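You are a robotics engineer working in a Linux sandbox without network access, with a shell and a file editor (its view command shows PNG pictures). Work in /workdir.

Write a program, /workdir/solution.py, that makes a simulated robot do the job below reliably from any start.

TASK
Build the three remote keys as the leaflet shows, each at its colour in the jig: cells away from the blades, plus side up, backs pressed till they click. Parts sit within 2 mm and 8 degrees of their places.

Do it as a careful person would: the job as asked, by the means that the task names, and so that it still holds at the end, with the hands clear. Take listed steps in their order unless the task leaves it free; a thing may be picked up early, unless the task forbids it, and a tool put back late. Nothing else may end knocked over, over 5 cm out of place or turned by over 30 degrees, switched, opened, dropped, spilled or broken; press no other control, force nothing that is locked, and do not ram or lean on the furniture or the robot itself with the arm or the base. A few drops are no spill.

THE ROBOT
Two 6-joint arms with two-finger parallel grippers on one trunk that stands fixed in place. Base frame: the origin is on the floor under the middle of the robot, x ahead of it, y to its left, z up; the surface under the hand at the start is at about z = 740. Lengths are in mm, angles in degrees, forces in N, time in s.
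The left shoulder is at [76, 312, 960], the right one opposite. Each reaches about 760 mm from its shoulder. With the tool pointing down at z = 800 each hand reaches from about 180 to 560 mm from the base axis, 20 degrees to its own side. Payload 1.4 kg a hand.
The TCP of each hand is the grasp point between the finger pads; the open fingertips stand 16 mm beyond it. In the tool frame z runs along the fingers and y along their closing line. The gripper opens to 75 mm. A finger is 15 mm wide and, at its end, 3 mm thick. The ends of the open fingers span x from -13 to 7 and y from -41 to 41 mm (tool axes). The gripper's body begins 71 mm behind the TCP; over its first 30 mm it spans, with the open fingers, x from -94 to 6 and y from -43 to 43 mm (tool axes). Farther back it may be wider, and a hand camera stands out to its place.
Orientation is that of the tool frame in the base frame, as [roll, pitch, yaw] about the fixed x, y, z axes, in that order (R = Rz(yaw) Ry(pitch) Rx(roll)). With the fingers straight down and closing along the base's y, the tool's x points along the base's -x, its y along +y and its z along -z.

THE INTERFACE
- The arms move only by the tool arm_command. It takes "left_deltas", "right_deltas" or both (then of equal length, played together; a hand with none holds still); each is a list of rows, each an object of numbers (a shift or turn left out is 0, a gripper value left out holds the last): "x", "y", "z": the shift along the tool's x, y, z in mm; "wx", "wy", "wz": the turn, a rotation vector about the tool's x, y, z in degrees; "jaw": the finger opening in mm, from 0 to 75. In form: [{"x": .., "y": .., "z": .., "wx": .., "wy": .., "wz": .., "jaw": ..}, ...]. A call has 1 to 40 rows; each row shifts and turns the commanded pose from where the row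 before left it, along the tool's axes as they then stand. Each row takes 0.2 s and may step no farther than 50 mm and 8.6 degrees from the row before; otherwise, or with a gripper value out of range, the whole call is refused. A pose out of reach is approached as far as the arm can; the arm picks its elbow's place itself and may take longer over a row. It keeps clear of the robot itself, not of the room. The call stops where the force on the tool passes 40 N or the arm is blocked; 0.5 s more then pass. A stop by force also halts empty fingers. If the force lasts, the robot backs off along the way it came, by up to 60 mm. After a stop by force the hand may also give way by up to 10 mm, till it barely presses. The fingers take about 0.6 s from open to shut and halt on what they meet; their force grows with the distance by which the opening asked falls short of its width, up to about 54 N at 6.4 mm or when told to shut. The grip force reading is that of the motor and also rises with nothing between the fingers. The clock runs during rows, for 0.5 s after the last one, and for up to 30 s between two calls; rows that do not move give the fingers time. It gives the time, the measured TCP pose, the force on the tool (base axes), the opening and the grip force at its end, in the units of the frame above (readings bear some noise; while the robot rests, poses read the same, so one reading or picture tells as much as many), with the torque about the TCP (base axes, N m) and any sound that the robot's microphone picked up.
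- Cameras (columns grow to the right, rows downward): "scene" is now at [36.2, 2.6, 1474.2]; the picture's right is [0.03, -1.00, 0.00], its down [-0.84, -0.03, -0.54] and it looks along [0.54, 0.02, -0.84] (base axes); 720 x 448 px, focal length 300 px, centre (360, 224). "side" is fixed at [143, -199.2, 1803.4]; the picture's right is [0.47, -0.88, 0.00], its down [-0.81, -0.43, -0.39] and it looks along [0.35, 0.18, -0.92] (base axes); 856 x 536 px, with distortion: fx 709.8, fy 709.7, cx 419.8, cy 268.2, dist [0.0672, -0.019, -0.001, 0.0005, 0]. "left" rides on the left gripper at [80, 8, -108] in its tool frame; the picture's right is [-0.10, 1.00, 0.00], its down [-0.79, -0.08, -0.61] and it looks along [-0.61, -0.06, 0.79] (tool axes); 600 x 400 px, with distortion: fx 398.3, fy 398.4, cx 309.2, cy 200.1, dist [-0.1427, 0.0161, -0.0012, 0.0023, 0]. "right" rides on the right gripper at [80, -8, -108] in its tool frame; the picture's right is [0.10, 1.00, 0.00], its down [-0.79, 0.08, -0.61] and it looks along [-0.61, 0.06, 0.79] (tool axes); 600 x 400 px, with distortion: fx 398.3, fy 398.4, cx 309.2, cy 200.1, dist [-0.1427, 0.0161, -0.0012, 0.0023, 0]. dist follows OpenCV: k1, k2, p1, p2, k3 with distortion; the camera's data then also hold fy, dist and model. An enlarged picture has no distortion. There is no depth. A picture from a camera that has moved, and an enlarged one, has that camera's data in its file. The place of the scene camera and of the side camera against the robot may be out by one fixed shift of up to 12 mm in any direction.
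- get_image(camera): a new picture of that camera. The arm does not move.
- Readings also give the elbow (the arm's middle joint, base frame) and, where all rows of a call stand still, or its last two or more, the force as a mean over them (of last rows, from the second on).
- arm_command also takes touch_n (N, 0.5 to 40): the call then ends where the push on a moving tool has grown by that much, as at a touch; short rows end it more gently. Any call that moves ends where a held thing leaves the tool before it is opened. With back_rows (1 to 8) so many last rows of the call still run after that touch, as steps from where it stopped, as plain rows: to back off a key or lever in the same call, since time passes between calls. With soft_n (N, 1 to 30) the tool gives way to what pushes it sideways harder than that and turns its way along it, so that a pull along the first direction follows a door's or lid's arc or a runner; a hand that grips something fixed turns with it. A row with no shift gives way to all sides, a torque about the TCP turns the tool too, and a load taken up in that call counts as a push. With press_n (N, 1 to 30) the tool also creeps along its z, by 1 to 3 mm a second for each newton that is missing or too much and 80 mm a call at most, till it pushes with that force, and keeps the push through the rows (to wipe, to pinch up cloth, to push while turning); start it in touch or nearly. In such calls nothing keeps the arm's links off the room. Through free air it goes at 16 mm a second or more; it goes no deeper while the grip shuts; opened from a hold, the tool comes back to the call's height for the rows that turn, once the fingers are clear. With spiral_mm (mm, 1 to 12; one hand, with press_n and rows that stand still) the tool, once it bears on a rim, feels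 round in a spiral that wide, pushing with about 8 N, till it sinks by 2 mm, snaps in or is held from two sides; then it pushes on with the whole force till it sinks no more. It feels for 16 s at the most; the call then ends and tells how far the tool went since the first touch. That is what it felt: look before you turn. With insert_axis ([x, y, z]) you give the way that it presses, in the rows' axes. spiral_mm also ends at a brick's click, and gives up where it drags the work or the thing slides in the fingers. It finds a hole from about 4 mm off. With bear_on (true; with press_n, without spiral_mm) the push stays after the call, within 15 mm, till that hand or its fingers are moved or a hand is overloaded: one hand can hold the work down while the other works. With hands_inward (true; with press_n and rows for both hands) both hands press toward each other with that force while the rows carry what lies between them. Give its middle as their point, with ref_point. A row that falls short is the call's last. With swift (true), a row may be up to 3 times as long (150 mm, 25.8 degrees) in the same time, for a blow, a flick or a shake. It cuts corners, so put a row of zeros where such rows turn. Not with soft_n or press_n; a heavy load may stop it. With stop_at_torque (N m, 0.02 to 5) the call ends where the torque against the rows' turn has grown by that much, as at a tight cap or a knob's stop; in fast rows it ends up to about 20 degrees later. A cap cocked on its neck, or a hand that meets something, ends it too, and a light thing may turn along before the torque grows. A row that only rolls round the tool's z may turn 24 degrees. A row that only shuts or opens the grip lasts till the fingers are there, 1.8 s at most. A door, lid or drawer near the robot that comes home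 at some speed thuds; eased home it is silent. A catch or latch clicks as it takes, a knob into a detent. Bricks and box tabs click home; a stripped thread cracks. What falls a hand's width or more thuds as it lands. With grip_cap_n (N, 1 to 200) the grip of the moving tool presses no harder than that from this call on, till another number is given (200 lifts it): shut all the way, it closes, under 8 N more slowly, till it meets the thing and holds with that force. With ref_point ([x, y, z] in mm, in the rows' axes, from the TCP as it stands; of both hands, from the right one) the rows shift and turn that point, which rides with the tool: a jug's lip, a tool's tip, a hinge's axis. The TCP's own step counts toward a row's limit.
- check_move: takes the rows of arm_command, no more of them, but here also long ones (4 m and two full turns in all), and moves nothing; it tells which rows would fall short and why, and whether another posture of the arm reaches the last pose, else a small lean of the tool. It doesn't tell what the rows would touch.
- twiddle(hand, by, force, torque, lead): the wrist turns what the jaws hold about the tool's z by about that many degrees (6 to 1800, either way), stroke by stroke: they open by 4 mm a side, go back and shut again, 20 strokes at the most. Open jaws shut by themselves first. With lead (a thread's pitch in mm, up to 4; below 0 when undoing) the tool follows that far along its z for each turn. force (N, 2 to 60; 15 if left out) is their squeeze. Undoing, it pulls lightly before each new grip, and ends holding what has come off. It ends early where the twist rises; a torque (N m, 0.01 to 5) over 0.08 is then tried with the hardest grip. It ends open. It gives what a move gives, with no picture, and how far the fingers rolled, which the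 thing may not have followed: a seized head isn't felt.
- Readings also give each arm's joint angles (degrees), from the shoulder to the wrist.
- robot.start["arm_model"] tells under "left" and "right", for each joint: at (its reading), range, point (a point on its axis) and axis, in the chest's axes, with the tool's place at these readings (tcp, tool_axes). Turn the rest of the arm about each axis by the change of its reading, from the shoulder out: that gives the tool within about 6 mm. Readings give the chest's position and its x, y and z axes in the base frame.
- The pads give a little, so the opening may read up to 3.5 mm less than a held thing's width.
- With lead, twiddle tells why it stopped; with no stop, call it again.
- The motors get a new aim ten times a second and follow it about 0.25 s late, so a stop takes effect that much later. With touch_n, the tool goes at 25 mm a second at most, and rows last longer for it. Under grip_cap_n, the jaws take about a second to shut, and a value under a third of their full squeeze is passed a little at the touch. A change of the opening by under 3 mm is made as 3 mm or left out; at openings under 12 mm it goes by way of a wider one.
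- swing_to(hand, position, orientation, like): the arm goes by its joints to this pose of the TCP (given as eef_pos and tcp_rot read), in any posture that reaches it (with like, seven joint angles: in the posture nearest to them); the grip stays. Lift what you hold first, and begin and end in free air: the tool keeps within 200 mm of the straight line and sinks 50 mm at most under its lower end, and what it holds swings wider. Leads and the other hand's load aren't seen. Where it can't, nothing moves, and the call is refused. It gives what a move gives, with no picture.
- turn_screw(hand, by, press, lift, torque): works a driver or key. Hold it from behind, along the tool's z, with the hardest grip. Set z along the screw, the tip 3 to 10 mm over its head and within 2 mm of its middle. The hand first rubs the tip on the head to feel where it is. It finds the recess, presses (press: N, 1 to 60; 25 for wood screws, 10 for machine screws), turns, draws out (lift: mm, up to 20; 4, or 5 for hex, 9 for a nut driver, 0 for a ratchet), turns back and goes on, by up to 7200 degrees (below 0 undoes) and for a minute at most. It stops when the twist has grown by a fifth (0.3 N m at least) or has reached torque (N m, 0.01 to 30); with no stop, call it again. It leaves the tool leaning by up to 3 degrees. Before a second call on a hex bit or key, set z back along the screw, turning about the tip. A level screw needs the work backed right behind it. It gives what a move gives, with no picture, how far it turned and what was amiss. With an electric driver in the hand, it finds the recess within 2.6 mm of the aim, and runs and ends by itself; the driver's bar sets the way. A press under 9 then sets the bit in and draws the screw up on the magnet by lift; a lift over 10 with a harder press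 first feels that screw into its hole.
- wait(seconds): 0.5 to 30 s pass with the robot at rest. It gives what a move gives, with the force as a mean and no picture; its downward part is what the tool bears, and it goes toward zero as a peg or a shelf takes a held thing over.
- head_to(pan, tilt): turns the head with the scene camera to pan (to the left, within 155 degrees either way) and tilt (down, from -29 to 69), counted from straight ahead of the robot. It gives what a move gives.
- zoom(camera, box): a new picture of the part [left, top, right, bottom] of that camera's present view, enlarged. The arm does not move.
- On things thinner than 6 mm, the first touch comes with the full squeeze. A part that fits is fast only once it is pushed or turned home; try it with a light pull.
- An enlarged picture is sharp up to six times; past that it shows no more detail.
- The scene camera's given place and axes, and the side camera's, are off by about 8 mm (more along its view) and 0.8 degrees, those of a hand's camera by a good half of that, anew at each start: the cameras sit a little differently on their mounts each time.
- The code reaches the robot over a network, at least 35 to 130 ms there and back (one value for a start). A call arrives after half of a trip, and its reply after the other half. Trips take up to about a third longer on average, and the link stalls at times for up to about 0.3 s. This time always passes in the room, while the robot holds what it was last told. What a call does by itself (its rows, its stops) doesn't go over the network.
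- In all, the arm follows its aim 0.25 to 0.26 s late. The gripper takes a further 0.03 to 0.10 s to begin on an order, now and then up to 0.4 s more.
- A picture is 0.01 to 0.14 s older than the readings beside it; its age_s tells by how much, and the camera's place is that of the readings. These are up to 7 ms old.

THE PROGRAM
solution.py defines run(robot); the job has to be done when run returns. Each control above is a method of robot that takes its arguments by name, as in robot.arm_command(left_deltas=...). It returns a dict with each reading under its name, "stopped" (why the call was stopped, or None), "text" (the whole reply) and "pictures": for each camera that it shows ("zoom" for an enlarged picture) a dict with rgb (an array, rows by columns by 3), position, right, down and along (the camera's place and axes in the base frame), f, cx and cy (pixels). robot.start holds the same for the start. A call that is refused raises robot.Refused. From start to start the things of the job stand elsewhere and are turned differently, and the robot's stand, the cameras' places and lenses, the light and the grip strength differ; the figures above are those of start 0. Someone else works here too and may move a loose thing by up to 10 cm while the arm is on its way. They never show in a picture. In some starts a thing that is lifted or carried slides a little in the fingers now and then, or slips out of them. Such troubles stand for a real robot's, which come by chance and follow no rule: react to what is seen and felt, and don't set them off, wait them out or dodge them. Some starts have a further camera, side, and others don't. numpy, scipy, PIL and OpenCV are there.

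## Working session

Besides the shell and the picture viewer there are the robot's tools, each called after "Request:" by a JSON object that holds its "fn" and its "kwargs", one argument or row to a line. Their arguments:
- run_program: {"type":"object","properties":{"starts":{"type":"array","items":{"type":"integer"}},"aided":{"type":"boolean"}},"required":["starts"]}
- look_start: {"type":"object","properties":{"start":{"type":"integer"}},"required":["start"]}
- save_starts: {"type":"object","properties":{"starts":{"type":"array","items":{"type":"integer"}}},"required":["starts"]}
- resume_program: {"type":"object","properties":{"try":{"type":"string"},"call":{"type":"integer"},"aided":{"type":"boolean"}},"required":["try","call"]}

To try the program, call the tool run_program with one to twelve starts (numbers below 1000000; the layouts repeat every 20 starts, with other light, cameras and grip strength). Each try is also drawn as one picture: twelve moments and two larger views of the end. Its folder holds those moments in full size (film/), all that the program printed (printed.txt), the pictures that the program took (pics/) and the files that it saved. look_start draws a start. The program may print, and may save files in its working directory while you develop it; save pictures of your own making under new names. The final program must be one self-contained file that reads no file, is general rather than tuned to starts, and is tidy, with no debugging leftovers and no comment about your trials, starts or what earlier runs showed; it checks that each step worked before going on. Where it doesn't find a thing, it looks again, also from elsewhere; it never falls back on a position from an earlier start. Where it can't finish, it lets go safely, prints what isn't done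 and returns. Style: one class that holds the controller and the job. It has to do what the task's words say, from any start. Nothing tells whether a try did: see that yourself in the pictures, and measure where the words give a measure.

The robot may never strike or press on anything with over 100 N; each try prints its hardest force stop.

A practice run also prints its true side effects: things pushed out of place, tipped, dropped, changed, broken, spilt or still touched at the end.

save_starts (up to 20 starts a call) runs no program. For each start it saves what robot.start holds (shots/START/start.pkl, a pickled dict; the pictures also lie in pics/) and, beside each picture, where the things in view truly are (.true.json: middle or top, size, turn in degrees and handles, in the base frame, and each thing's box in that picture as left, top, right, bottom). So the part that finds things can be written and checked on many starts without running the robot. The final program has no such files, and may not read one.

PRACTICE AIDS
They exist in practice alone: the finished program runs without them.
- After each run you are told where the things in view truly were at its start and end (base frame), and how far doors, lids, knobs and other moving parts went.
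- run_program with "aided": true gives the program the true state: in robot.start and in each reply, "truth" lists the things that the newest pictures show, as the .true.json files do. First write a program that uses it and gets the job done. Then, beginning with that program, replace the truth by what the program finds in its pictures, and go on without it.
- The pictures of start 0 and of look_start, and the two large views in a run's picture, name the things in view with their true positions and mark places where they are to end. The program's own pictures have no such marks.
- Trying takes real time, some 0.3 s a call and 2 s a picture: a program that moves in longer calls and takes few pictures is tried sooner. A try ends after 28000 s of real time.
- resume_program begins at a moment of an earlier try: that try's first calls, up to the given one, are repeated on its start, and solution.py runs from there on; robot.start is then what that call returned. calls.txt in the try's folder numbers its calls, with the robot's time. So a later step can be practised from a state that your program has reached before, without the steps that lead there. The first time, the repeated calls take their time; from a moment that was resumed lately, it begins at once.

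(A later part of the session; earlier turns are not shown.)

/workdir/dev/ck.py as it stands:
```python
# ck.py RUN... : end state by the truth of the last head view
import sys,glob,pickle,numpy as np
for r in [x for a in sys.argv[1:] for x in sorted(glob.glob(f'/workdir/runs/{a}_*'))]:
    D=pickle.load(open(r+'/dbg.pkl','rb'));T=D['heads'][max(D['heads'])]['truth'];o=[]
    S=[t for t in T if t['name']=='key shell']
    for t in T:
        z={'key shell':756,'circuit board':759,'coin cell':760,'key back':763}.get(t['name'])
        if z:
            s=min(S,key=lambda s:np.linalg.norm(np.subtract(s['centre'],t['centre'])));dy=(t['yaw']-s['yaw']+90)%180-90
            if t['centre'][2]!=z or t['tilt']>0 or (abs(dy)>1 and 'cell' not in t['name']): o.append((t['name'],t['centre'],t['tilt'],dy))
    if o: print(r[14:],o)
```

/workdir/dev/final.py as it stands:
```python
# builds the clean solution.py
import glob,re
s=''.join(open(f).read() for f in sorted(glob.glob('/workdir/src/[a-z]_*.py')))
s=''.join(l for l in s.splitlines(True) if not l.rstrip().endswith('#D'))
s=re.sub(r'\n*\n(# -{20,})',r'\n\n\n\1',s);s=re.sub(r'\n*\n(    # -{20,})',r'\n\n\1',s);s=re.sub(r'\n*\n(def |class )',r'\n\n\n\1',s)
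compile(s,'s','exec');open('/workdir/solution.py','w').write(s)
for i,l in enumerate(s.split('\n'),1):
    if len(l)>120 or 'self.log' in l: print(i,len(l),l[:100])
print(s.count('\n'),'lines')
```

Request:
{"fn": "run_program", "kwargs": {
  "starts": [150,151,152,153,154,157,140,144],
  "aided": true
}}

```text
start 150: the program ran to its end; ended at 849 s after 815 calls; force stops 0; side effects: none; picture: runs/056_start150/film.png
truly, at the start (base frame, mm): key shell middle [541.0, 91.0, 759.0], turned -90.0 degrees; circuit board middle [495.0, -332.0, 759.0], turned -94.0 degrees; coin cell middle [639.0, 149.0, 757.0], turned -94.0 degrees; key shell middle [523.0, 33.0, 759.0], turned -96.0 degrees; circuit board middle [491.0, -396.0, 759.0], turned -94.0 degrees; coin cell middle [634.0, 103.0, 748.0], turned -85.0 degrees; key shell middle [549.0, 155.0, 759.0], turned -88.0 degrees; circuit board middle [493.0, -455.0, 759.0], turned -90.0 degrees; coin cell middle [633.0, 42.0, 748.0], turned -99.0 degrees; key back middle [708.0, -447.0, 744.0], turned 17.0 degrees; key back middle [600.0, -216.0, 756.0], turned 7.0 degrees; key back middle [581.0, -402.0, 754.0], turned -94.0 degrees
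truly, at the end (base frame, mm): 
fit_part: injected
fit_part: injected
fit_part: injected
fit_part: injected
fit_part: injected
fit_part: injected
fit_part: a cell is not where it was
fit_part: there is no place to set a part down
recover: there is no place to set a part down
recover: there is no place to set a part down
recover: there is no place to set a part down
recover: there is no place to set a part down
recover: there is no place to set a part down
recover: there is no place to set a part down
recover: there is no place to set a part down
recover: there is no place to set a part down
not done: the cell of the blue key
not done: the back of the red key
not done: the back of the white key
not done: the back of the blue key

start 151: the program ran to its end; ended at 1559 s after 1305 calls; force stops 1, the hardest at 40 N; side effects: none; picture: runs/056_start151/film.png
truly, at the start (base frame, mm): key shell middle [457.0, 239.0, 759.0], turned -88.0 degrees; circuit board middle [455.0, -187.0, 759.0], turned -88.0 degrees; coin cell middle [551.0, 306.0, 757.0], turned -88.0 degrees; key shell middle [446.0, 182.0, 759.0], turned -88.0 degrees; circuit board middle [456.0, -247.0, 759.0], turned -95.0 degrees; coin cell middle [555.0, 220.0, 748.0], turned -88.0 degrees; key shell middle [460.0, 299.0, 759.0], turned -94.0 degrees; circuit board middle [472.0, -309.0, 759.0], turned -86.0 degrees; coin cell middle [555.0, 178.0, 757.0], turned -88.0 degrees; key back middle [573.0, -439.0, 744.0], turned 139.0 degrees; key back middle [601.0, -161.0, 747.0], turned 53.0 degrees; key back middle [707.0, -283.0, 744.0], turned -126.0 degrees
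truly, at the end (base frame, mm): key shell middle [487.0, 71.0, 756.0], turned -88.0 degrees; circuit board middle [467.0, 71.0, 759.0], turned -88.0 degrees; coin cell middle [451.0, 70.0, 760.0], turned 97.0 degrees; key shell middle [490.0, -6.0, 756.0], turned -88.0 degrees; circuit board middle [472.0, -81.0, 759.0], turned -89.0 degrees; coin cell middle [454.0, -7.0, 760.0], turned -12.0 degrees; key shell middle [491.0, -80.0, 756.0], turned -88.0 degrees; circuit board middle [469.0, -7.0, 759.0], turned -88.0 degrees; coin cell middle [535.0, 182.0, 748.0], turned -69.0 degrees; key back middle [573.0, -439.0, 744.0], turned 139.0 degrees; key back middle [601.0, -161.0, 747.0], turned 53.0 degrees; key back middle [707.0, -283.0, 744.0], turned -126.0 degrees; leaflet middle [763.0, 5.0, 873.0], turned -86.0 degrees
fit_part: injected
fit_part: injected
fit_part: injected
fit_part: the fingers have missed a cell
fit_part: the fingers have missed a cell
fit_part: the fingers have missed a cell
fit_part: the fingers have missed a cell
fit_part: the fingers have missed a cell
fit_part: the fingers have missed a cell
fit_part: the fingers have missed a cell
fit_part: injected
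fit_part: a cell is not where it was
fit_part: a cell is not where it was
fit_part: the fingers have missed a cell
inspect: a cell is not where it was
fit_part: the fingers have missed a cell
inspect: a cell is not where it was
inspect: a cell is not where it was
inspect: a cell is not where it was
fit_part: a cell was lost in dragging
inspect: a cell is not where it was
inspect: a cell is not where it was
inspect: a cell is not where it was
inspect: a cell is not where it was
fit_part: a pose is out of reach
inspect: a cell is not where it was
inspect: a cell is not where it was
inspect: a cell is not where it was
inspect: a cell is not where it was
inspect: a cell is not where it was
fit_part: a cell is nowhere to be seen
fit_part: there is no place to set a part down
recover: there is no place to set a part down
recover: there is no place to set a part down
recover: there is no place to set a part down
recover: there is no place to set a part down
recover: there is no place to set a part down
recover: there is no place to set a part down
recover: there is no place to set a part down
recover: there is no place to set a part down
withdraw: stopped in row 2 (left hand): the force on the tool passed its limit at 40 N (the readings are from after the stop); the commanded pose is now the measured one
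not done: the cell of the red key
not done: the cell of the blue key
not done: the back of the red key
not done: the back of the white key
not done: the back of the blue key

start 152: the program ran to its end; ended at 1037 s after 1025 calls; force stops 0; side effects: none; picture: runs/056_start152/film.png
truly, at the start (base frame, mm): key shell middle [501.0, 129.0, 759.0], turned -87.0 degrees; circuit board middle [481.0, -302.0, 759.0], turned -91.0 degrees; coin cell middle [592.0, 184.0, 754.0], turned -85.0 degrees; key shell middle [507.0, 65.0, 759.0], turned -88.0 degrees; circuit board middle [484.0, -371.0, 759.0], turned -98.0 degrees; coin cell middle [582.0, 129.0, 748.0], turned -86.0 degrees; key shell middle [512.0, 193.0, 759.0], turned -98.0 degrees; circuit board middle [483.0, -424.0, 759.0], turned -91.0 degrees; coin cell middle [598.0, 53.0, 757.0], turned -91.0 degrees; key back middle [688.0, -320.0, 744.0], turned 166.0 degrees; key back middle [578.0, -193.0, 756.0], turned -50.0 degrees; key back middle [570.0, -367.0, 754.0], turned -91.0 degrees
truly, at the end (base frame, mm): key shell middle [525.0, -47.0, 756.0], turned -91.0 degrees; circuit board middle [503.0, -122.0, 759.0], turned -92.0 degrees; coin cell middle [487.0, -197.0, 760.0], turned -81.0 degrees; key shell middle [524.0, -122.0, 756.0], turned -91.0 degrees; circuit board middle [502.0, -197.0, 759.0], turned -91.0 degrees; coin cell middle [491.0, -46.0, 760.0], turned -131.0 degrees; key shell middle [523.0, -197.0, 756.0], turned -91.0 degrees; circuit board middle [506.0, -46.0, 759.0], turned -91.0 degrees; coin cell middle [488.0, -122.0, 760.0], turned -115.0 degrees; key back middle [505.0, -47.0, 763.0], turned -91.0 degrees; key back middle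 [504.0, -122.0, 763.0], turned -91.0 degrees; key back middle [503.0, -197.0, 763.0], turned -91.0 degrees
fit_part: injected
fit_part: injected
fit_part: injected
fit_part: injected
fit_part: injected
fit_part: injected
fit_part: injected
fit_part: injected

start 153: the program ran to its end; ended at 1090 s after 1076 calls; force stops 0; side effects: none; picture: runs/056_start153/film.png
truly, at the start (base frame, mm): key shell middle [484.0, 160.0, 759.0], turned -85.0 degrees; circuit board middle [475.0, -264.0, 759.0], turned -89.0 degrees; coin cell middle [570.0, 204.0, 748.0], turned -81.0 degrees; key shell middle [486.0, 98.0, 759.0], turned -89.0 degrees; circuit board middle [476.0, -328.0, 759.0], turned -89.0 degrees; coin cell middle [581.0, 163.0, 757.0], turned -89.0 degrees; key shell middle [477.0, 228.0, 759.0], turned -87.0 degrees; circuit board middle [476.0, -392.0, 759.0], turned -89.0 degrees; coin cell middle [574.0, 116.0, 748.0], turned -87.0 degrees; key back middle [655.0, -307.0, 744.0], turned 139.0 degrees; key back middle [580.0, -182.0, 754.0], turned 86.0 degrees; key back middle [566.0, -327.0, 754.0], turned -89.0 degrees
truly, at the end (base frame, mm): key shell middle [511.0, -8.0, 756.0], turned -89.0 degrees; circuit board middle [494.0, -158.0, 759.0], turned -89.0 degrees; coin cell middle [477.0, -9.0, 760.0], turned -85.0 degrees; key shell middle [513.0, -83.0, 756.0], turned -89.0 degrees; circuit board middle [492.0, -84.0, 759.0], turned -89.0 degrees; coin cell middle [479.0, -158.0, 760.0], turned -166.0 degrees; key shell middle [513.0, -158.0, 756.0], turned -89.0 degrees; circuit board middle [492.0, -9.0, 759.0], turned -89.0 degrees; coin cell middle [478.0, -84.0, 760.0], turned -82.0 degrees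; key back middle [491.0, -9.0, 763.0], turned 91.0 degrees; key back middle [493.0, -84.0, 763.0], turned 91.0 degrees; key back middle [493.0, -159.0, 763.0], turned -89.0 degrees
fit_part: injected
fit_part: injected
fit_part: injected
fit_part: the fingers have missed a board
fit_part: injected
fit_part: injected
fit_part: injected
fit_part: injected

start 154: the program ran to its end; ended at 1346 s after 1163 calls; force stops 0; side effects: none; picture: runs/056_start154/film.png
truly, at the start (base frame, mm): key shell middle [497.0, 218.0, 759.0], turned -94.0 degrees; circuit board middle [466.0, -199.0, 759.0], turned -91.0 degrees; coin cell middle [574.0, 275.0, 748.0], turned -104.0 degrees; key shell middle [496.0, 157.0, 759.0], turned -87.0 degrees; circuit board middle [465.0, -267.0, 759.0], turned -86.0 degrees; coin cell middle [585.0, 220.0, 757.0], turned -87.0 degrees; key shell middle [490.0, 287.0, 759.0], turned -92.0 degrees; circuit board middle [463.0, -327.0, 759.0], turned -91.0 degrees; coin cell middle [584.0, 178.0, 748.0], turned -87.0 degrees; key back middle [714.0, -273.0, 744.0], turned -21.0 degrees; key back middle [617.0, -20.0, 744.0], turned 82.0 degrees; key back middle [554.0, -266.0, 754.0], turned -91.0 degrees
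truly, at the end (base frame, mm): key shell middle [511.0, 55.0, 756.0], turned -91.0 degrees; circuit board middle [490.0, 55.0, 759.0], turned -91.0 degrees; coin cell middle [493.0, 204.0, 748.0], turned 142.0 degrees; key shell middle [510.0, -19.0, 756.0], turned -91.0 degrees; circuit board middle [489.0, -93.0, 759.0], turned -91.0 degrees; coin cell middle [475.0, -19.0, 760.0], turned 142.0 degrees; key shell middle [509.0, -94.0, 756.0], turned -91.0 degrees; circuit board middle [490.0, -19.0, 759.0], turned -91.0 degrees; coin cell middle [476.0, 56.0, 760.0], turned -138.0 degrees; key back middle [491.0, 55.0, 763.0], turned 88.0 degrees; key back middle [490.0, -19.0, 763.0], turned 89.0 degrees; key back middle [554.0, -266.0, 754.0], turned -91.0 degrees
fit_part: injected
fit_part: injected
fit_part: injected
fit_part: injected
fit_part: the fingers have missed a cell
fit_part: the fingers have missed a cell
fit_part: a cell is not where it was
fit_part: a cell is not where it was
fit_part: a cell is not where it was
fit_part: a cell is not where it was
inspect: a cell is not where it was
inspect: a cell is not where it was
fit_part: a cell is nowhere to be seen
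fit_part: a cell is not where it was
fit_part: a cell is not where it was
fit_part: a cell is not where it was
fit_part: a cell is not where it was
inspect: a cell is not where it was
inspect: a cell is not where it was
inspect: a cell is not where it was
fit_part: a cell is nowhere to be seen
fit_part: a cell is not where it was
fit_part: a cell is not where it was
not done: the cell of the blue key
not done: the back of the blue key

start 157: the program ran to its end; ended at 2559 s after 1491 calls; force stops 0; side effects: none; picture: runs/056_start157/film.png
truly, at the start (base frame, mm): key shell middle [500.0, 231.0, 759.0], turned -93.0 degrees; circuit board middle [493.0, -196.0, 759.0], turned -87.0 degrees; coin cell middle [580.0, 299.0, 757.0], turned -87.0 degrees; key shell middle [495.0, 168.0, 759.0], turned -89.0 degrees; circuit board middle [498.0, -258.0, 759.0], turned -86.0 degrees; coin cell middle [583.0, 235.0, 757.0], turned -87.0 degrees; key shell middle [488.0, 294.0, 759.0], turned -88.0 degrees; circuit board middle [500.0, -323.0, 759.0], turned -87.0 degrees; coin cell middle [586.0, 196.0, 748.0], turned -93.0 degrees; key back middle [591.0, -425.0, 744.0], turned -143.0 degrees; key back middle [583.0, -191.0, 754.0], turned -87.0 degrees; key back middle [586.0, -258.0, 754.0], turned -87.0 degrees
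truly, at the end (base frame, mm): key shell middle [520.0, 62.0, 756.0], turned -87.0 degrees; circuit board middle [500.0, 61.0, 759.0], turned -87.0 degrees; coin cell middle [489.0, -15.0, 760.0], turned 82.0 degrees; key shell middle [524.0, -13.0, 756.0], turned -87.0 degrees; circuit board middle [504.0, -14.0, 759.0], turned -88.0 degrees; coin cell middle [485.0, 60.0, 760.0], turned 20.0 degrees; key shell middle [528.0, -88.0, 756.0], turned -87.0 degrees; circuit board middle [507.0, -90.0, 759.0], turned -87.0 degrees; coin cell middle [549.0, 88.0, 762.0], turned 170.0 degrees; key back middle [502.0, 62.0, 766.0], turned -85.0 degrees; key back middle [504.0, -14.0, 763.0], turned -87.0 degrees; key back middle [586.0, -258.0, 754.0], turned -87.0 degrees
fit_part: injected
fit_part: injected
fit_part: injected
inspect: a cell is not where it was
inspect: a cell is not where it was
inspect: a cell is not where it was
fit_part: a cell was lost in dragging
fit_part: a cell is not where it was
inspect: a cell is not where it was
inspect: a cell is not where it was
inspect: a cell is not where it was
fit_part: a cell is nowhere to be seen
fit_part: a cell is not where it was
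inspect: a cell is not where it was
inspect: a cell is not where it was
inspect: a cell is not where it was
inspect: a cell is not where it was
fit_part: a cell is nowhere to be seen
inspect: a cell is not where it was
fit_part: a cell is nowhere to be seen
inspect: a cell is not where it was
inspect: a cell is not where it was
inspect: a cell is not where it was
inspect: a cell is not where it was
inspect: a cell is not where it was
inspect: a cell is not where it was
fit_part: a cell is nowhere to be seen
inspect: a cell is not where it was
inspect: a cell is not where it was
inspect: a cell is not where it was
inspect: a cell is not where it was
inspect: a cell is not where it was
fit_part: a cell is nowhere to be seen
fit_part: injected
fit_part: the red back has come off again
fit_part: a shell is nowhere to be seen
fit_part: a shell is nowhere to be seen
fit_part: a shell is nowhere to be seen
fit_part: a shell is nowhere to be seen
fit_part: a shell is nowhere to be seen
fit_part: a shell is nowhere to be seen
fit_part: a shell is nowhere to be seen
fit_part: a shell is nowhere to be seen
not done: the shell of the red key
not done: the board of the red key
not done: the cell of the red key
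not done: the cell of the blue key
not done: the back of the red key
not done: the back of the blue key

start 140: the program ran to its end; ended at 1817 s after 1397 calls; force stops 0; side effects: none; picture: runs/056_start140/film.png
truly, at the start (base frame, mm): key shell middle [457.0, 188.0, 759.0], turned -88.0 degrees; circuit board middle [475.0, -233.0, 759.0], turned -85.0 degrees; coin cell middle [533.0, 247.0, 748.0], turned -74.0 degrees; key shell middle [445.0, 126.0, 759.0], turned -88.0 degrees; circuit board middle [480.0, -303.0, 759.0], turned -87.0 degrees; coin cell middle [546.0, 201.0, 757.0], turned -85.0 degrees; key shell middle [439.0, 254.0, 759.0], turned -91.0 degrees; circuit board middle [487.0, -361.0, 759.0], turned -85.0 degrees; coin cell middle [547.0, 138.0, 757.0], turned -67.0 degrees; key back middle [642.0, -376.0, 748.0], turned 18.0 degrees; key back middle [625.0, -183.0, 748.0], turned -75.0 degrees; key back middle [571.0, -289.0, 754.0], turned -85.0 degrees
truly, at the end (base frame, mm): key shell middle [491.0, 25.0, 756.0], turned -85.0 degrees; circuit board middle [477.0, -51.0, 759.0], turned -84.0 degrees; coin cell middle [469.0, -128.0, 760.0], turned 59.0 degrees; key shell middle [498.0, -50.0, 756.0], turned -85.0 degrees; circuit board middle [484.0, -126.0, 759.0], turned -84.0 degrees; coin cell middle [457.0, 23.0, 760.0], turned -86.0 degrees; key shell middle [505.0, -125.0, 756.0], turned -85.0 degrees; circuit board middle [471.0, 24.0, 759.0], turned -84.0 degrees; coin cell middle [462.0, -53.0, 760.0], turned -93.0 degrees; key back middle [471.0, 23.0, 763.0], turned 96.0 degrees; key back middle [478.0, -52.0, 763.0], turned -84.0 degrees; key back middle [485.0, -126.0,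 763.0], turned -85.0 degrees
fit_part: injected
fit_part: injected
fit_part: injected
fit_part: injected
fit_part: injected
inspect: a cell is not where it was
fit_part: injected
fit_part: injected
inspect: a cell is not where it was
inspect: a cell is not where it was
inspect: a cell is not where it was
fit_part: a cell is nowhere to be seen
inspect: a cell is not where it was
inspect: a cell is not where it was
fit_part: a cell is nowhere to be seen
inspect: a cell is not where it was
inspect: a cell is not where it was
inspect: a cell is not where it was
fit_part: a cell is nowhere to be seen
inspect: a cell is not where it was
inspect: a cell is not where it was
inspect: a cell is not where it was
inspect: a cell is not where it was
fit_part: a cell is nowhere to be seen
fit_part: a cell is nowhere to be seen
fit_part: injected

start 144: the program ran to its end; ended at 995 s after 969 calls; force stops 0; side effects: none; picture: runs/056_start144/film.png
truly, at the start (base frame, mm): key shell middle [458.0, 299.0, 759.0], turned -84.0 degrees; circuit board middle [486.0, -126.0, 759.0], turned -84.0 degrees; coin cell middle [549.0, 364.0, 754.0], turned -89.0 degrees; key shell middle [470.0, 233.0, 759.0], turned -75.0 degrees; circuit board middle [489.0, -188.0, 759.0], turned -82.0 degrees; coin cell middle [551.0, 306.0, 757.0], turned -79.0 degrees; key shell middle [456.0, 370.0, 759.0], turned -85.0 degrees; circuit board middle [499.0, -253.0, 759.0], turned -84.0 degrees; coin cell middle [560.0, 245.0, 757.0], turned -84.0 degrees; key back middle [704.0, -185.0, 744.0], turned 49.0 degrees; key back middle [623.0, -65.0, 748.0], turned -64.0 degrees; key back middle [582.0, -180.0, 754.0], turned -84.0 degrees
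truly, at the end (base frame, mm): key shell middle [500.0, 133.0, 756.0], turned -84.0 degrees; circuit board middle [487.0, 56.0, 759.0], turned -84.0 degrees; coin cell middle [472.0, 55.0, 760.0], turned -144.0 degrees; key shell middle [507.0, 58.0, 756.0], turned -84.0 degrees; circuit board middle [494.0, -20.0, 759.0], turned -84.0 degrees; coin cell middle [466.0, 131.0, 760.0], turned 148.0 degrees; key shell middle [515.0, -17.0, 756.0], turned -84.0 degrees; circuit board middle [480.0, 132.0, 759.0], turned -84.0 degrees; coin cell middle [479.0, -21.0, 760.0], turned -86.0 degrees; key back middle [480.0, 131.0, 763.0], turned 97.0 degrees; key back middle [487.0, 56.0, 763.0], turned -83.0 degrees; key back middle [495.0, -19.0, 763.0], turned -84.0 degrees
fit_part: injected
fit_part: injected
fit_part: injected
fit_part: injected
fit_part: injected
fit_part: stopped in row 17 (left hand): the held thing left the tool; the commanded pose is now the measured one
fit_part: a cell is not where it was
fit_part: injected
```

```bash
cd /workdir && python3 dev/final.py; dev/sm 056; python3 dev/ck.py 056
```

```text
1818 lines
== 056_start140 |17 shR INJECT !38 injected |48 shR SD TURN_OVER SEARCH |121 shW INJECT !145 injected |155 shW |187 shB SD INJECT !203 injected |213 shB |259 boR |292 boW INJECT !309 injected |319 boW T350:2.9[-2.3 -1.5 2.3] |355 boB |404 ceR INJECT !421 injected |431 ceR SEARCH INJECT !455 injected |465 ceR SEARCH N (550 sl3.8 xy0.6,0.1 0.94/0.97) |551 ceW SEARCH INJECT !574 injected |584 ceW SEARCH SD TURN_OVER SEARCH (748 sl5.7 xy0.6,0.1 0.73/0.98) N |764 ceB SEARCH !802 a cell is nowhere to be seen |812 ceB SEARCH !849 a cell is nowhere to be seen |859 ceB SEARCH !898 a cell is nowhere to be seen |908 ceB SEARCH !949 a cell is nowhere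 to be seen |959 ceB SEARCH !988 a cell is nowhere to be seen |998 ceB SEARCH SD TURN_OVER SEARCH N |1178 baR T1211:2.5[-2.1 -1.4 0.9] P14 |1222 baW INJECT !1254 injected |1264 baW T1323:2.5[-0.5 -2.3 0.9] P14 (1334 sl4.4 xy0.0,-0.6 0.86/0.83) |1334 baB P14 END 1387
== 056_start144 |17 shR |45 shW |80 shB |123 boR SD INJECT !143 injected |153 boR |188 boW |216 boB INJECT !229 injected |239 boB |278 ceR INJECT !300 injected |310 ceR SD TURN_OVER SEARCH (443 sl4.8 xy1.3,0.2 0.98/0.99) N (456 sl4.1 xy-0.3,1.4 0.92/0.87) |457 ceW INJECT !481 injected |491 ceW INJECT !509 injected |519 ceW SD !543 SLIP SD |567 ceW TURN_OVER SEARCH (659 sl4.6 xy-0.3,0.4 0.85/0.89) N (673 sl3.8 xy0.7,-0.1 0.92/0.98) |674 ceB !676 a cell is not where it was |686 ceB N (749 sl3.3 xy-0.8,1.2 0.97/0.97) |760 baR DRAG SEARCH INJECT !814 injected |824 baR P11 (867 sl0.9 xy0.8,0.5 0.76/0.84) |867 baW P11 (917 sl3.6 xy0.2,-0.3 0.84/0.78) |917 baB P14 END 959
== 056_start150 |17 shR SD INJECT !36 injected |46 shR |75 shW |133 shB SD INJECT !149 injected |159 shB SD SD |257 boR INJECT !272 injected |282 boR |324 boW SD |384 boB TURN_OVER SEARCH |448 ceR INJECT !468 injected |478 ceR INJECT !529 injected |539 ceR N |626 ceW INJECT !681 injected |691 ceW N |778 ceB !780 a cell is not where it was |790 ceB SD !811 there is no place to set a part down SD !811 there is no place to set a part down SD !811 there is no place to set a part down SD !811 there is no place to set a part down SD !811 there is no place to set a part down SD !811 there is no place to set a part down SD !811 there is no place to set a part down SD !811 there is no place to set a part down SD !811 there is no place to set a part down END 813
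== 056_start151 |17 shR |47 shW INJECT !69 injected |79 shW |109 shB INJECT !126 injected |136 shB SD |207 boR |239 boW |275 boB T308:2.9[-1.8 -2.1 2.3] |323 ceR INJECT !344 injected |354 ceR (356 sl4.4 xy0.3,-0.4 0.78/0.91) !368 the fingers have missed a cell |379 ceR !393 the fingers have missed a cell |404 ceR !439 the fingers have missed a cell |450 ceR DRAG SEARCH !524 the fingers have missed a cell |535 ceR !583 the fingers have missed a cell |594 ceR !644 the fingers have missed a cell |655 ceR DRAG SEARCH !736 the fingers have missed a cell |747 ceW INJECT !766 injected |776 ceW !786 a cell is not where it was |797 ceW (858 sl11.5 xy1.6,-1.3 0.65/1.0) N |878 ceB !880 a cell is not where it was |890 ceB SEARCH !944 the fingers have missed a cell |955 ceB SEARCH !1013 the fingers have missed a cell |1024 ceB SEARCH DRAG SEARCH !1079 a cell was lost in dragging |1089 ceB SEARCH SEARCH DRAG !1162 a pose is out of reach |1172 ceB SEARCH SEARCH !1246 a cell is nowhere to be seen |1256 ceB SD !1300 there is no place to set a part down SD !1300 there is no place to set a part down SD !1300 there is no place to set a part down SD !1300 there is no place to set a part down SD !1300 there is no place to set a part down SD !1300 there is no place to set a part down SD !1300 there is no place to set a part down SD !1300 there is no place to set a part down SD !1300 there is no place to set a part down END 1305
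== 056_start152 |17 shR INJECT !43 injected |53 shR SD |103 shW |132 shB SD INJECT !164 injected |174 shB SD |237 boR |267 boW INJECT !286 injected |296 boW SD |367 boB TURN_OVER SEARCH T431:2.9[-1.7 -2.2 2.1] |446 ceR INJECT !500 injected |510 ceR N |565 ceW INJECT !583 injected |593 ceW (643 sl3.3 xy1.8,-2.0 0.98/1.0) N |664 ceB SD INJECT !708 injected |718 ceB N |793 baR INJECT !814 injected |824 baR SD T885:2.5[-1.7 -2.8 1.6] P14 |896 baW P14 (938 sl0.8 xy0.1,-0.6 0.76/0.98) |938 baB INJECT !957 injected |967 baB P11 END 1015
== 056_start153 |17 shR |48 shW |86 shB INJECT !105 injected |115 shB SD (168 sl4.5 xy2.5,-0.1 0.6/0.89) N (185 sl3.8 xy2.4,-0.0 0.6/0.86) N (205 sl4.5 xy3.0,2.0 0.62/0.9) N (220 sl4.1 xy2.5,0.8 0.61/0.85) N |246 boR |279 boW INJECT !292 injected |302 boW |328 boB INJECT !346 injected |356 boB !403 the fingers have missed a board |414 boB T459:2.9[-2.6 -2.1 1.8] |474 ceR INJECT !505 injected |515 ceR N |589 ceW INJECT !615 injected |625 ceW N |711 ceB SD TURN_OVER SEARCH N |868 baR INJECT !891 injected |901 baR P11 |942 baW P14 (987 sl8.6 xy0.3,-0.6 0.79/0.86) |987 baB INJECT !1007 injected |1017 baB P14 END 1066
== 056_start154 |17 shR |62 shW |97 shB SD INJECT !134 injected |144 shB |187 boR (219 sl1.7 xy0.5,-0.6 0.71/0.78) N (242 sl1.8 xy-0.8,-0.4 0.69/0.71) |242 boW |273 boB |318 ceR INJECT !335 injected |345 ceR INJECT !368 injected |378 ceR INJECT !400 injected |410 ceR (454 sl1.2 xy1.6,-0.3 0.99/1.0) N (467 sl5.5 xy-0.2,0.9 0.95/0.91) |468 ceW !526 the fingers have missed a cell |537 ceW !585 the fingers have missed a cell |596 ceW !601 a cell is not where it was |612 ceW !621 a cell is not where it was |632 ceW !637 a cell is not where it was |648 ceW !653 a cell is not where it was |664 ceW SEARCH SD TURN_OVER SEARCH N |816 ceB SEARCH !852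 a cell is nowhere to be seen |862 ceB !867 a cell is not where it was |878 ceB !883 a cell is not where it was |894 ceB !901 a cell is not where it was |912 ceB !920 a cell is not where it was |931 ceB SEARCH !966 a cell is nowhere to be seen |976 ceB !984 a cell is not where it was |995 ceB !1000 a cell is not where it was |1011 baR DRAG SEARCH T1099:2.9[-1.6 -1.6 1.3] P11 |1109 baW P11 (1162 sl4.5 xy-0.3,0.3 0.96/0.84) END 1162
== 056_start157 |17 shR |49 shW |80 shB SD |149 boR T180:2.9[-0.5 -2.9 -0.8] (185 sl1.5 xy0.5,-0.8 0.73/0.75) |185 boW |216 boB |258 ceR INJECT !279 injected |289 ceR INJECT !311 injected |321 ceR (367 sl3.9 xy-0.4,0.7 0.97/0.92) N |382 ceW INJECT !435 injected |445 ceW SEARCH SD SD TURN_OVER SEARCH (623 sl7.5 xy0.5,-0.2 0.58/1.0) N |644 ceB DRAG SEARCH !683 a cell was lost in dragging |693 ceB !695 a cell is not where it was |705 ceB SEARCH !746 a cell is nowhere to be seen |756 ceB !758 a cell is not where it was |768 ceB SEARCH !811 a cell is nowhere to be seen |821 ceB SEARCH !856 a cell is nowhere to be seen |866 ceB SEARCH !914 a cell is nowhere to be seen |924 ceB SEARCH !969 a cell is nowhere to be seen |979 baR INJECT !999 injected |1009 baR P17 1056:pop !1057 the red back has come off again |1067 shR SEARCH !1102 a shell is nowhere to be seen |1112 shR SEARCH !1147 a shell is nowhere to be seen |1157 shR SEARCH !1192 a shell is nowhere to be seen |1202 shR SEARCH !1237 a shell is nowhere to be seen |1247 shR SEARCH !1282 a shell is nowhere to be seen |1292 shR SEARCH !1327 a shell is nowhere to be seen |1337 shR SEARCH !1372 a shell is nowhere to be seen |1382 shR SEARCH !1417 a shell is nowhere to be seen |1427 baW T1481:2.9[-2.3 -3.2 0.7] P8 (1490 sl9.1 xy0.1,-0.4 0.88/0.78) END 1490
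056_start151 [('coin cell', [451.0, 70.0, 760.0], 180, 5.0), ('coin cell', [562.0, 178.0, 756.0], 68, -1.0), ('key back', [573.0, -439.0, 744.0], 0, 47.0), ('key back', [601.0, -161.0, 747.0], 12, -39.0), ('key back', [707.0, -283.0, 744.0], 0, -38.0)]
056_start154 [('coin cell', [493.0, 204.0, 748.0], 180, 53.0), ('key back', [714.0, -273.0, 744.0], 0, 70.0), ('key back', [617.0, -20.0, 744.0], 0, -7.0), ('key back', [554.0, -266.0, 754.0], 0, 0.0)]
056_start157 [('coin cell', [549.0, 88.0, 762.0], 90, 77.0), ('key back', [502.0, 62.0, 766.0], 2, 2.0), ('key back', [583.0, -191.0, 754.0], 0, 0.0), ('key back', [586.0, -258.0, 754.0], 0, 0.0)]
```

```bash
cd /workdir && cat dev/rl.py; dev/lg 056_start150 778 812 | head -24; dev/lg 056_start151 1256 1305 | grep -v "TROUBLE\|RECOVER\|SET_DOWN" | head -30
```

```text
# replay helpers: rebuild the state at a look of a run
from lib import *
exec(open('/workdir/dev/dbg.py').read().split('def _wrap')[0].replace("open('log.txt','w')","open('/dev/null','w')"))
np.set_printoptions(precision=2,suppress=True,linewidth=170)
_c={}
def rundir(r): return sorted(glob.glob(f'/workdir/runs/{r}*'),key=len)[0]
def dbg(r):
    if r not in _c:_c[r]=pickle.load(open(rundir(r)+'/dbg.pkl','rb'))
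    return _c[r]
def at(r,n):
    L=dbg(r)['looks'][n];d=pickle.loads(L['state']);pic={**L['cam'],'rgb':cv2.imread(f'{rundir(r)}/r{n:04d}.png')[:,:,::-1]}
    k=KeyBuilder(NS(start=d['reading'],get_image=lambda camera:{'pictures':{camera:pic}}));Debug.restore(k,L['state'])
    return k,k.arms[L['hand']],pic,[k.all[i] for i in L['parts']]
def topdown(view,pose,z,w,h,s=12):
    x,y=np.meshgrid(np.arange(-w,w,1/s),np.arange(h,-h,-1/s));return np.clip(sample(view,project(view,apply(inv(view.camera)@pose,np.stack([x,y,0*x+z],-1))))[:,:,::-1],0,255)
778 INK 0.265 o0.78 []
778 FIT_PART cell blue
778 plan 129 right turn None tool [460.5 -71.8 766.3 -2.8 -6.5 -5.8] w 20 0.1s
778 plan 129 right turn None tool [460.5 -71.8 766.3 -2.8 -6.5 -5.8] w 20 0.3s
778 plan 129 right turn None tool [460.5 -71.8 766.3 -2.8 -6.5 -5.8] w 20 0.4s
778 PICK cell10 
780 look r cam 0.90/554/1 jump 2.0 0.4 cell LOST
780 TROUBLE pick a cell is not where it was
780 TROUBLE fit_part a cell is not where it was
780 RECOVER
780 SURVEY
790 FIT_PART cell blue
790 plan 124 right turn None tool [523.5 -38.0 762.0 -9.4 -24.5 84.3] w 20 0.2s
790 PICK cell10 
792 look r cam 0.88/424/1 jump 2.0 0.3 cell 0.44 [525.8 -37.9 747.7 -0.1 55.7 85.6]
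792 plan 124 right turn None tool [523.7 -38.0 761.9 -9.1 -24.5 83.9] w 20 0.2s
794 look r cam 0.86/382/1 jump 1.1 0.2 cell 0.72 [525.8 -37.7 747.9 -0.2 56.3 85.6]
796 look r cam 0.83/437/1 jump 1.0 0.1 cell 0.64 [525.8 -37.6 747.7 -0.4 57.0 85.6]
798 servo 2 left [0 0.3 -0.2 0 -0.1 0.0] F [2.1 -0.4 -0.2]
799 look r cam 0.80/432/1 jump 0.8 0.1 cell 0.50 [525.8 -37.6 747.7 -0.4 57.0 85.6]
800 servo 1 left [-0.4 -0.6 0.2 -0.3 0.1 -0.1] F [-4.3 -1.3 1.7]
801 look r cam 0.82/424/1 jump 0.9 0.1 cell 0.54 [525.8 -37.6 747.6 -0.4 57.0 85.6]
807 servo 6 left [0.3 0 -0.8 0.1 -0.2 -0.0] F [-3.4 -2.0 0.0]
808 look r cam 0.80/423/1 jump 0.8 0.1 cell 0.52 [525.9 -37.6 747.6 -0.4 57.0 85.6]
1256 FIT_PART cell blue
1256 plan 108 left turn None tool [570.9 177.8 767.8 -0.1 -16.1 -10.1] w 20 0.1s
1256 PICK cell10 
1258 look l cam 0.69/203/2 jump 2.2 0.3 cell 0.57 [565.9 179.2 756.0 -0.7 62.1 1.7]-
1258 plan 109 left turn None tool [567.2 179.3 770.3 -0.3 -17.9 2.4] w 20 0.1s
1260 look l cam 0.68/94/2 jump 1.5 0.5 cell 0.89 [566.2 179.2 753.9 0.5 62.5 1.7]-
1262 look l cam 0.82/66/1 jump 0.5 0.2 cell 0.75 [566.2 179.2 753.8 0.5 62.5 1.7]-
1264 servo 2 left [-0.4 0.5 -0.9 0 -0.2 -0.1] F [-3.7 1.3 -0.1]
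1265 look l cam 0.87/65/1 jump 0.5 0.1 cell 0.76 [566.2 179.1 753.8 0.5 62.5 1.7]-
1270 servo 5 left [0.4 -0.3 0.6 0 0.2 -0.1] F [-4.1 1.5 -0.5]
1271 look l cam 0.87/61/1 jump 0.3 0.1 cell 0.87 [566.1 178.6 753.5 1.1 63.3 1.7]-
1283 servo 12 left [-2.4 0.7 -2.5 0 0.2 -0.1] F [-2.0 1.2 -0.3]
1284 look l cam 0.90/59/1 jump 0.5 0.1 cell 0.91 [566.1 178.6 753.5 1.1 63.3 1.7]-
1296 servo 12 left [-1.8 0.4 -1.7 0 0.0 -0.2] F [1.9 -0.5 -0.3]
1297 look l cam 0.92/60/1 jump 0.3 0.1 cell 0.91 [566.1 178.5 753.5 1.1 63.3 1.7]-
1298 jaw 16.5 18.7 18.7
1300 look l cam 0.89/77/1 jump 0.5 0.1
1301 LET_GO left 8
1302 STOPPED stopped in row 2 (left hand): the force on the tool passed its limit at 40 N (the readings are from after the stop); the commanded pose is now the measured o
```

```bash
cd /workdir && dev/lg 056_start157 1009 1075 | head -50; python3 - <<'E'
import cv2,numpy as np,glob
r='runs/056_start157/'
ns=sorted(int(f[-8:-4]) for f in glob.glob(r+'o*.jpg'));ns=[n for n in ns if 1030<n<1072];print(ns)
ims=[cv2.imread(r+f'o{n:04d}.jpg') for n in ns[-5:-1]]
cv2.imwrite('view/a.png',np.vstack([np.hstack(ims[:2]),np.hstack(ims[2:])]))
E
```

```text
1009 FIT_PART back red
1009 plan 118 right turn 0 tool [596.5 -99.6 767.5 -1.6 -32.0 -0.4] w 38 0.0s
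1009 PICK back6 
1009 plan 118 right turn 0 tool [596.5 -99.6 767.5 -1.6 -32.0 -0.4] w 38 0.0s
1011 look r cam 0.82/221/1 jump 1.1 0.8 back 0.83 [597.9 -100.0 749.4 -1.3 17.7 -1.6]
1013 look r cam 0.76/284/1 jump 1.1 0.2 back 0.77 [597.4 -99.9 749.8 -1.3 17.8 -1.4]
1016 servo 3 left [1.1 0.3 1.8 0.2 -0.3 0.0] F [5.6 2.6 -1.1]
1017 look r cam 0.77/266/1 jump 0.7 0.1 back 0.81 [597.4 -99.9 749.8 -1.3 17.8 -1.4]
1025 servo 8 left [0.1 0 -0.5 0.2 -0.1 -0.1] F [5.9 3.0 -1.3]
1026 look r cam 0.75/287/1 jump 0.7 0.2 back 0.78 [597.4 -99.8 749.8 -1.2 17.8 -1.3]
1026 servo 0 left [-0.2 0.6 -0.5 0 -0.1 -0.3] F [5.9 3.0 -1.3]
1027 jaw 34.5 37.2 19.8
1029 look r cam 0.85/123/1 jump 0.7 0.2 held 0.63 [-8.8 0.6 -16.4 1.1 50.1 1.3] at [587.0 -97.2 791.0 -0.3 17.1 -0.2]
1030 INSERT right red 0
1031 look r cam 0.66/712/2 jump 1.1 0.5 held 0.66 [-8.8 0.5 -16.4 0.9 50.1 1.1] at [486.5 50.4 793.3 -0.7 0.2 2.6]
1033 look r cam 0.56/566/2 jump 0.6 0.2 held 0.79 [-8.9 -0.1 -16.3 -1.5 50.1 -1.9] at [502.0 47.0 767.8 -0.5 0.4 0.9]
1033 SNAP_ON right red 0
1033 TUCK_IN right red 0
1038 servo 5 left [0.4 -0.1 0.5 -0.1 0.1 -0.1] F [4.0 4.8 -1.6]
1039 look r cam 0.52/501/2 jump 0.3 0.2 held 0.73 [-8.9 -0.1 -16.3 -1.4 50.1 -2.0] at [506.1 50.0 765.5 1.7 -0.8 2.7]
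1039 servo 0 left [0.7 0 0.8 -0.1 0.1 -0.4] F [4.0 4.8 -1.6]
1042 servo 3 left [0.9 0.9 1.6 0.1 -0.2 -0.0] F [1.6 1.9 1.4]
1043 look r cam 0.54/401/2 jump 0.5 0.2 held 0.72 [-8.9 -0.1 -16.3 -1.5 50.2 -2.1] at [506.4 50.9 762.3 2.1 -1.0 3.0]
1047 tucked 1.7 [-1.0 -0.9 2.1]
1049 jaw 30.0 36.9 49.4
1053 SOUND heard: snap ['stopped', 'text', 'time', 'chest position', 'chest axes', 'head pan, tilt', 'heard', 'truth', 'pictures']
1053 pressed 17 [2.5 1.4 14.3]
1055 look r cam 0.52/377/2 jump 0.8 0.3 held 0.74 [-8.8 -0.1 -16.3 -1.5 51.0 -2.0] at [504.3 48.5 759.5 0.4 0.3 3.8]
1055 LET_GO right 12
1056 SOUND heard: pop ['stopped', 'text', 'time', 'chest position', 'chest axes', 'head pan, tilt', 'heard', 'truth', 'pictures']
1056 jaw 50.0 50.2 0.0
1057 TROUBLE fit_part the red back has come off again
1057 RECOVER
1057 SURVEY
1067 FIT_PART shell red
1067 SEARCH shell0 True
1069 look l cam 0.90/366/1 jump 0.3 0.1
1071 look l cam 0.85/649/1 jump 0.7 0.2
1073 look l cam 0.81/492/1 jump 0.7 0.3
1075 look l cam 0.70/114/2 jump 1.6 0.2
[1031, 1033, 1039, 1043, 1055, 1069, 1071]
```

View /workdir/view/a.png

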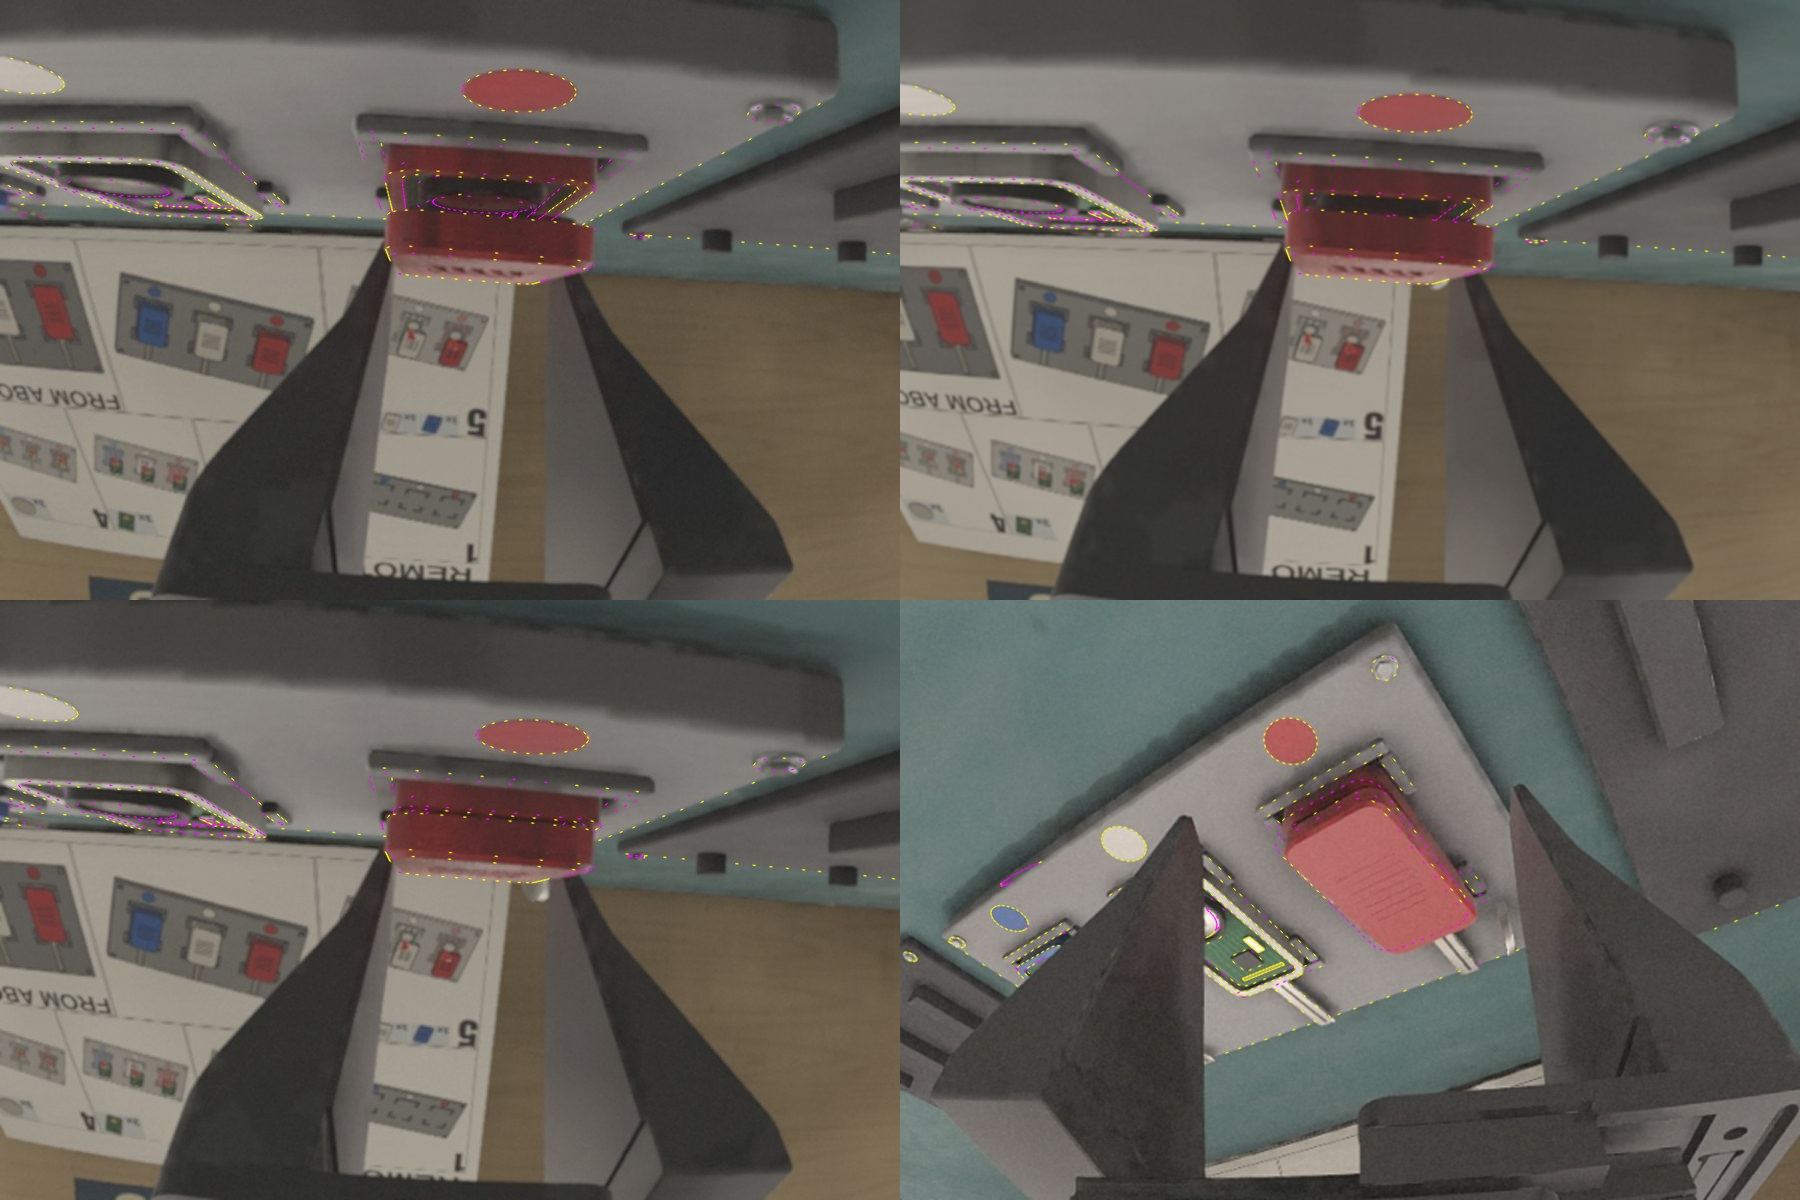

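```bash
cd /workdir && dev/lg 056_start154 468 660 "look\|jaw\|plan\|INK" | cut -c1-120 | head -42; dev/lg 056_start154 862 905 "look\|jaw\|plan\|INK"| cut -c1-120; python3 - <<'E'
import cv2,numpy as np,glob
r='runs/056_start154/'
ns=sorted(int(f[-8:-4]) for f in glob.glob(r+'o*.jpg'))
pick=lambda a:min(ns,key=lambda n:abs(n-a))
ims=[cv2.imread(r+f'o{pick(n):04d}.jpg')[100:400,250:700] for n in (470,474,524,864,866,867,880,882,883)]
cv2.imwrite('view/a.png',np.vstack([np.hstack(ims[i:i+3]) for i in (0,3,6)]))
E
```

```text
468 INK 0.326 o0.80 []
468 plan 93 left turn None tool [490.2 210.3 762.2 0 0 -35.4] w 20 0.5s
468 plan 116 left turn None tool [577.1 207.7 763.0 0 -20.0 -46.3] w 20 0.3s
468 plan 93 left turn None tool [490.2 210.3 762.2 0 0 -35.4] w 20 0.5s
470 look l cam 0.81/546/1 jump 1.3 0.3 cell 0.98 [490.2 210.1 746.0 0 0 84.6]F-
471 INK 0.003 o0.90 []
473 look l cam 0.85/323/1 jump 1.5 0.3 cell 1.00 [490.2 210.1 746.0 0 0 84.6]F-
485 look l cam 0.81/287/1 jump 1.0 0.1 cell 0.89 [490.2 210.2 746.0 0 0 84.6]F-
498 look l cam 0.80/293/1 jump 0.3 0.1 cell 0.89 [490.2 210.2 746.0 0 0 84.6]F-
511 look l cam 0.80/293/1 jump 0.8 0.1 cell 0.88 [490.3 210.2 746.0 0 0 84.6]F-
524 look l cam 0.81/293/1 jump 0.2 0.2 cell 0.81 [490.3 210.1 746.0 0 0 84.6]F-
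525 jaw 16.5 16.1 0.0
526 jaw 32.0 32.2 0.0
537 plan 95 left turn None tool [490.3 210.1 762.2 0 0 -65.4] w 20 0.6s
537 plan 116 left turn None tool [577.1 207.7 763.0 0 -20.0 -46.3] w 20 0.4s
537 plan 95 left turn None tool [490.3 210.1 762.2 0 0 -65.4] w 20 0.6s
539 look l cam 0.89/179/1 jump 1.7 0.3 cell 1.00 [490.1 210.0 746.0 0 0 84.6]F-
540 INK 0.012 o0.90 []
542 look l cam 0.86/129/1 jump 0.7 0.1 cell 1.00 [490.2 209.9 746.0 0 0 84.6]F-
544 look l cam 0.90/128/1 jump 0.2 0.1 cell 0.98 [490.2 209.9 746.0 0 0 84.6]F-
557 look l cam 0.88/128/1 jump 0.8 0.1 cell 1.00 [490.2 210.0 746.0 0 0 84.6]F-
570 look l cam 0.88/128/1 jump 0.2 0.1 cell 0.99 [490.3 210.0 746.0 0 0 84.6]F-
583 look l cam 0.90/127/1 jump 0.4 0.1 cell 1.00 [490.2 210.0 746.0 0 0 84.6]F-
584 jaw 16.5 15.8 0.1
585 jaw 32.0 31.7 0.0
596 plan 98 left turn None tool [490.2 210.0 762.2 0 0 -95.4] w 20 0.6s
596 plan 115 left turn None tool [577.1 207.7 763.0 0 -20.0 -46.3] w 20 0.4s
596 plan 98 left turn None tool [490.2 210.0 762.2 0 0 -95.4] w 20 0.6s
598 look l cam 0.83/238/1 jump 1.4 0.2 cell 0.77 [490.0 209.7 744.6 1.8 -1.6 84.5]-
599 INK 0.012 o0.89 []
601 look l cam 0.69/115/2 jump 0.5 0.1 cell LOST
612 plan 97 left turn None tool [490.2 210.3 762.2 0 0.0 -88.9] w 20 0.6s
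612 plan 115 left turn None tool [577.1 207.7 763.0 0 -20.0 -46.3] w 20 0.4s
612 plan 97 left turn None tool [490.2 210.3 762.2 0 0.0 -88.9] w 20 0.5s
614 look l cam 0.80/261/1 jump 0.4 0.3 cell 0.58 [490.5 210.2 746.0 0 0 -28.9]F-
615 INK 0.012 o0.90 []
617 look l cam 0.81/115/1 jump 0.6 0.2 cell 0.50 [490.4 210.2 746.0 0 0 -28.9]F-
621 look l cam 0.71/118/1 jump 0.7 0 cell LOST
632 plan 98 left turn None tool [490.2 210.3 762.2 0 0.0 -94.4] w 20 0.6s
632 plan 115 left turn None tool [577.1 207.7 763.0 0 -20.0 -46.3] w 20 0.4s
632 plan 98 left turn None tool [490.2 210.3 762.2 0 0.0 -94.4] w 20 0.6s
634 look l cam 0.80/287/1 jump 0.9 0.2 cell 0.64 [490.5 210.3 746.0 0 0 115.6]F-
862 plan 98 left turn None tool [490.2 210.3 762.2 0 0.0 -97.1] w 20 0.8s
862 plan 98 left turn None tool [490.2 210.3 762.2 0 0.0 -97.1] w 20 1.1s
864 look l cam 0.83/239/1 jump 2.5 0.4 cell 0.93 [490.1 210.4 746.0 0 0 42.9]F-
865 INK 0.012 o0.90 [180]
867 look l cam 0.54/65/2 jump 1.2 0.5 cell LOST
878 plan 98 left turn None tool [490.2 210.3 762.2 0 0.0 -95.3] w 20 0.6s
878 plan 98 left turn None tool [490.2 210.3 762.2 0 0.0 -95.3] w 20 0.9s
880 look l cam 0.84/210/1 jump 0.9 0.3 cell 0.94 [490.2 210.2 746.0 0 0 -135.3]F-
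881 INK 0.011 o0.90 [180]
883 look l cam 0.60/75/2 jump 0.6 0.2 cell LOST
894 plan 97 left turn None tool [490.2 210.3 762.2 0 0.0 -90.3] w 20 0.7s
894 plan 97 left turn None tool [490.2 210.3 762.2 0 0.0 -90.3] w 20 0.8s
896 look l cam 0.83/240/1 jump 0.2 0.2 cell 0.85 [490.1 210.0 746.0 0 0 -170.3]F-
897 INK 0.012 o0.90 [180]
899 look l cam 0.73/71/1 jump 0.3 0.1 cell 0.56 [490.1 210.0 746.0 0 0 -170.3]F-
901 look l cam 0.56/75/2 jump 0.4 0.1 cell LOST
```

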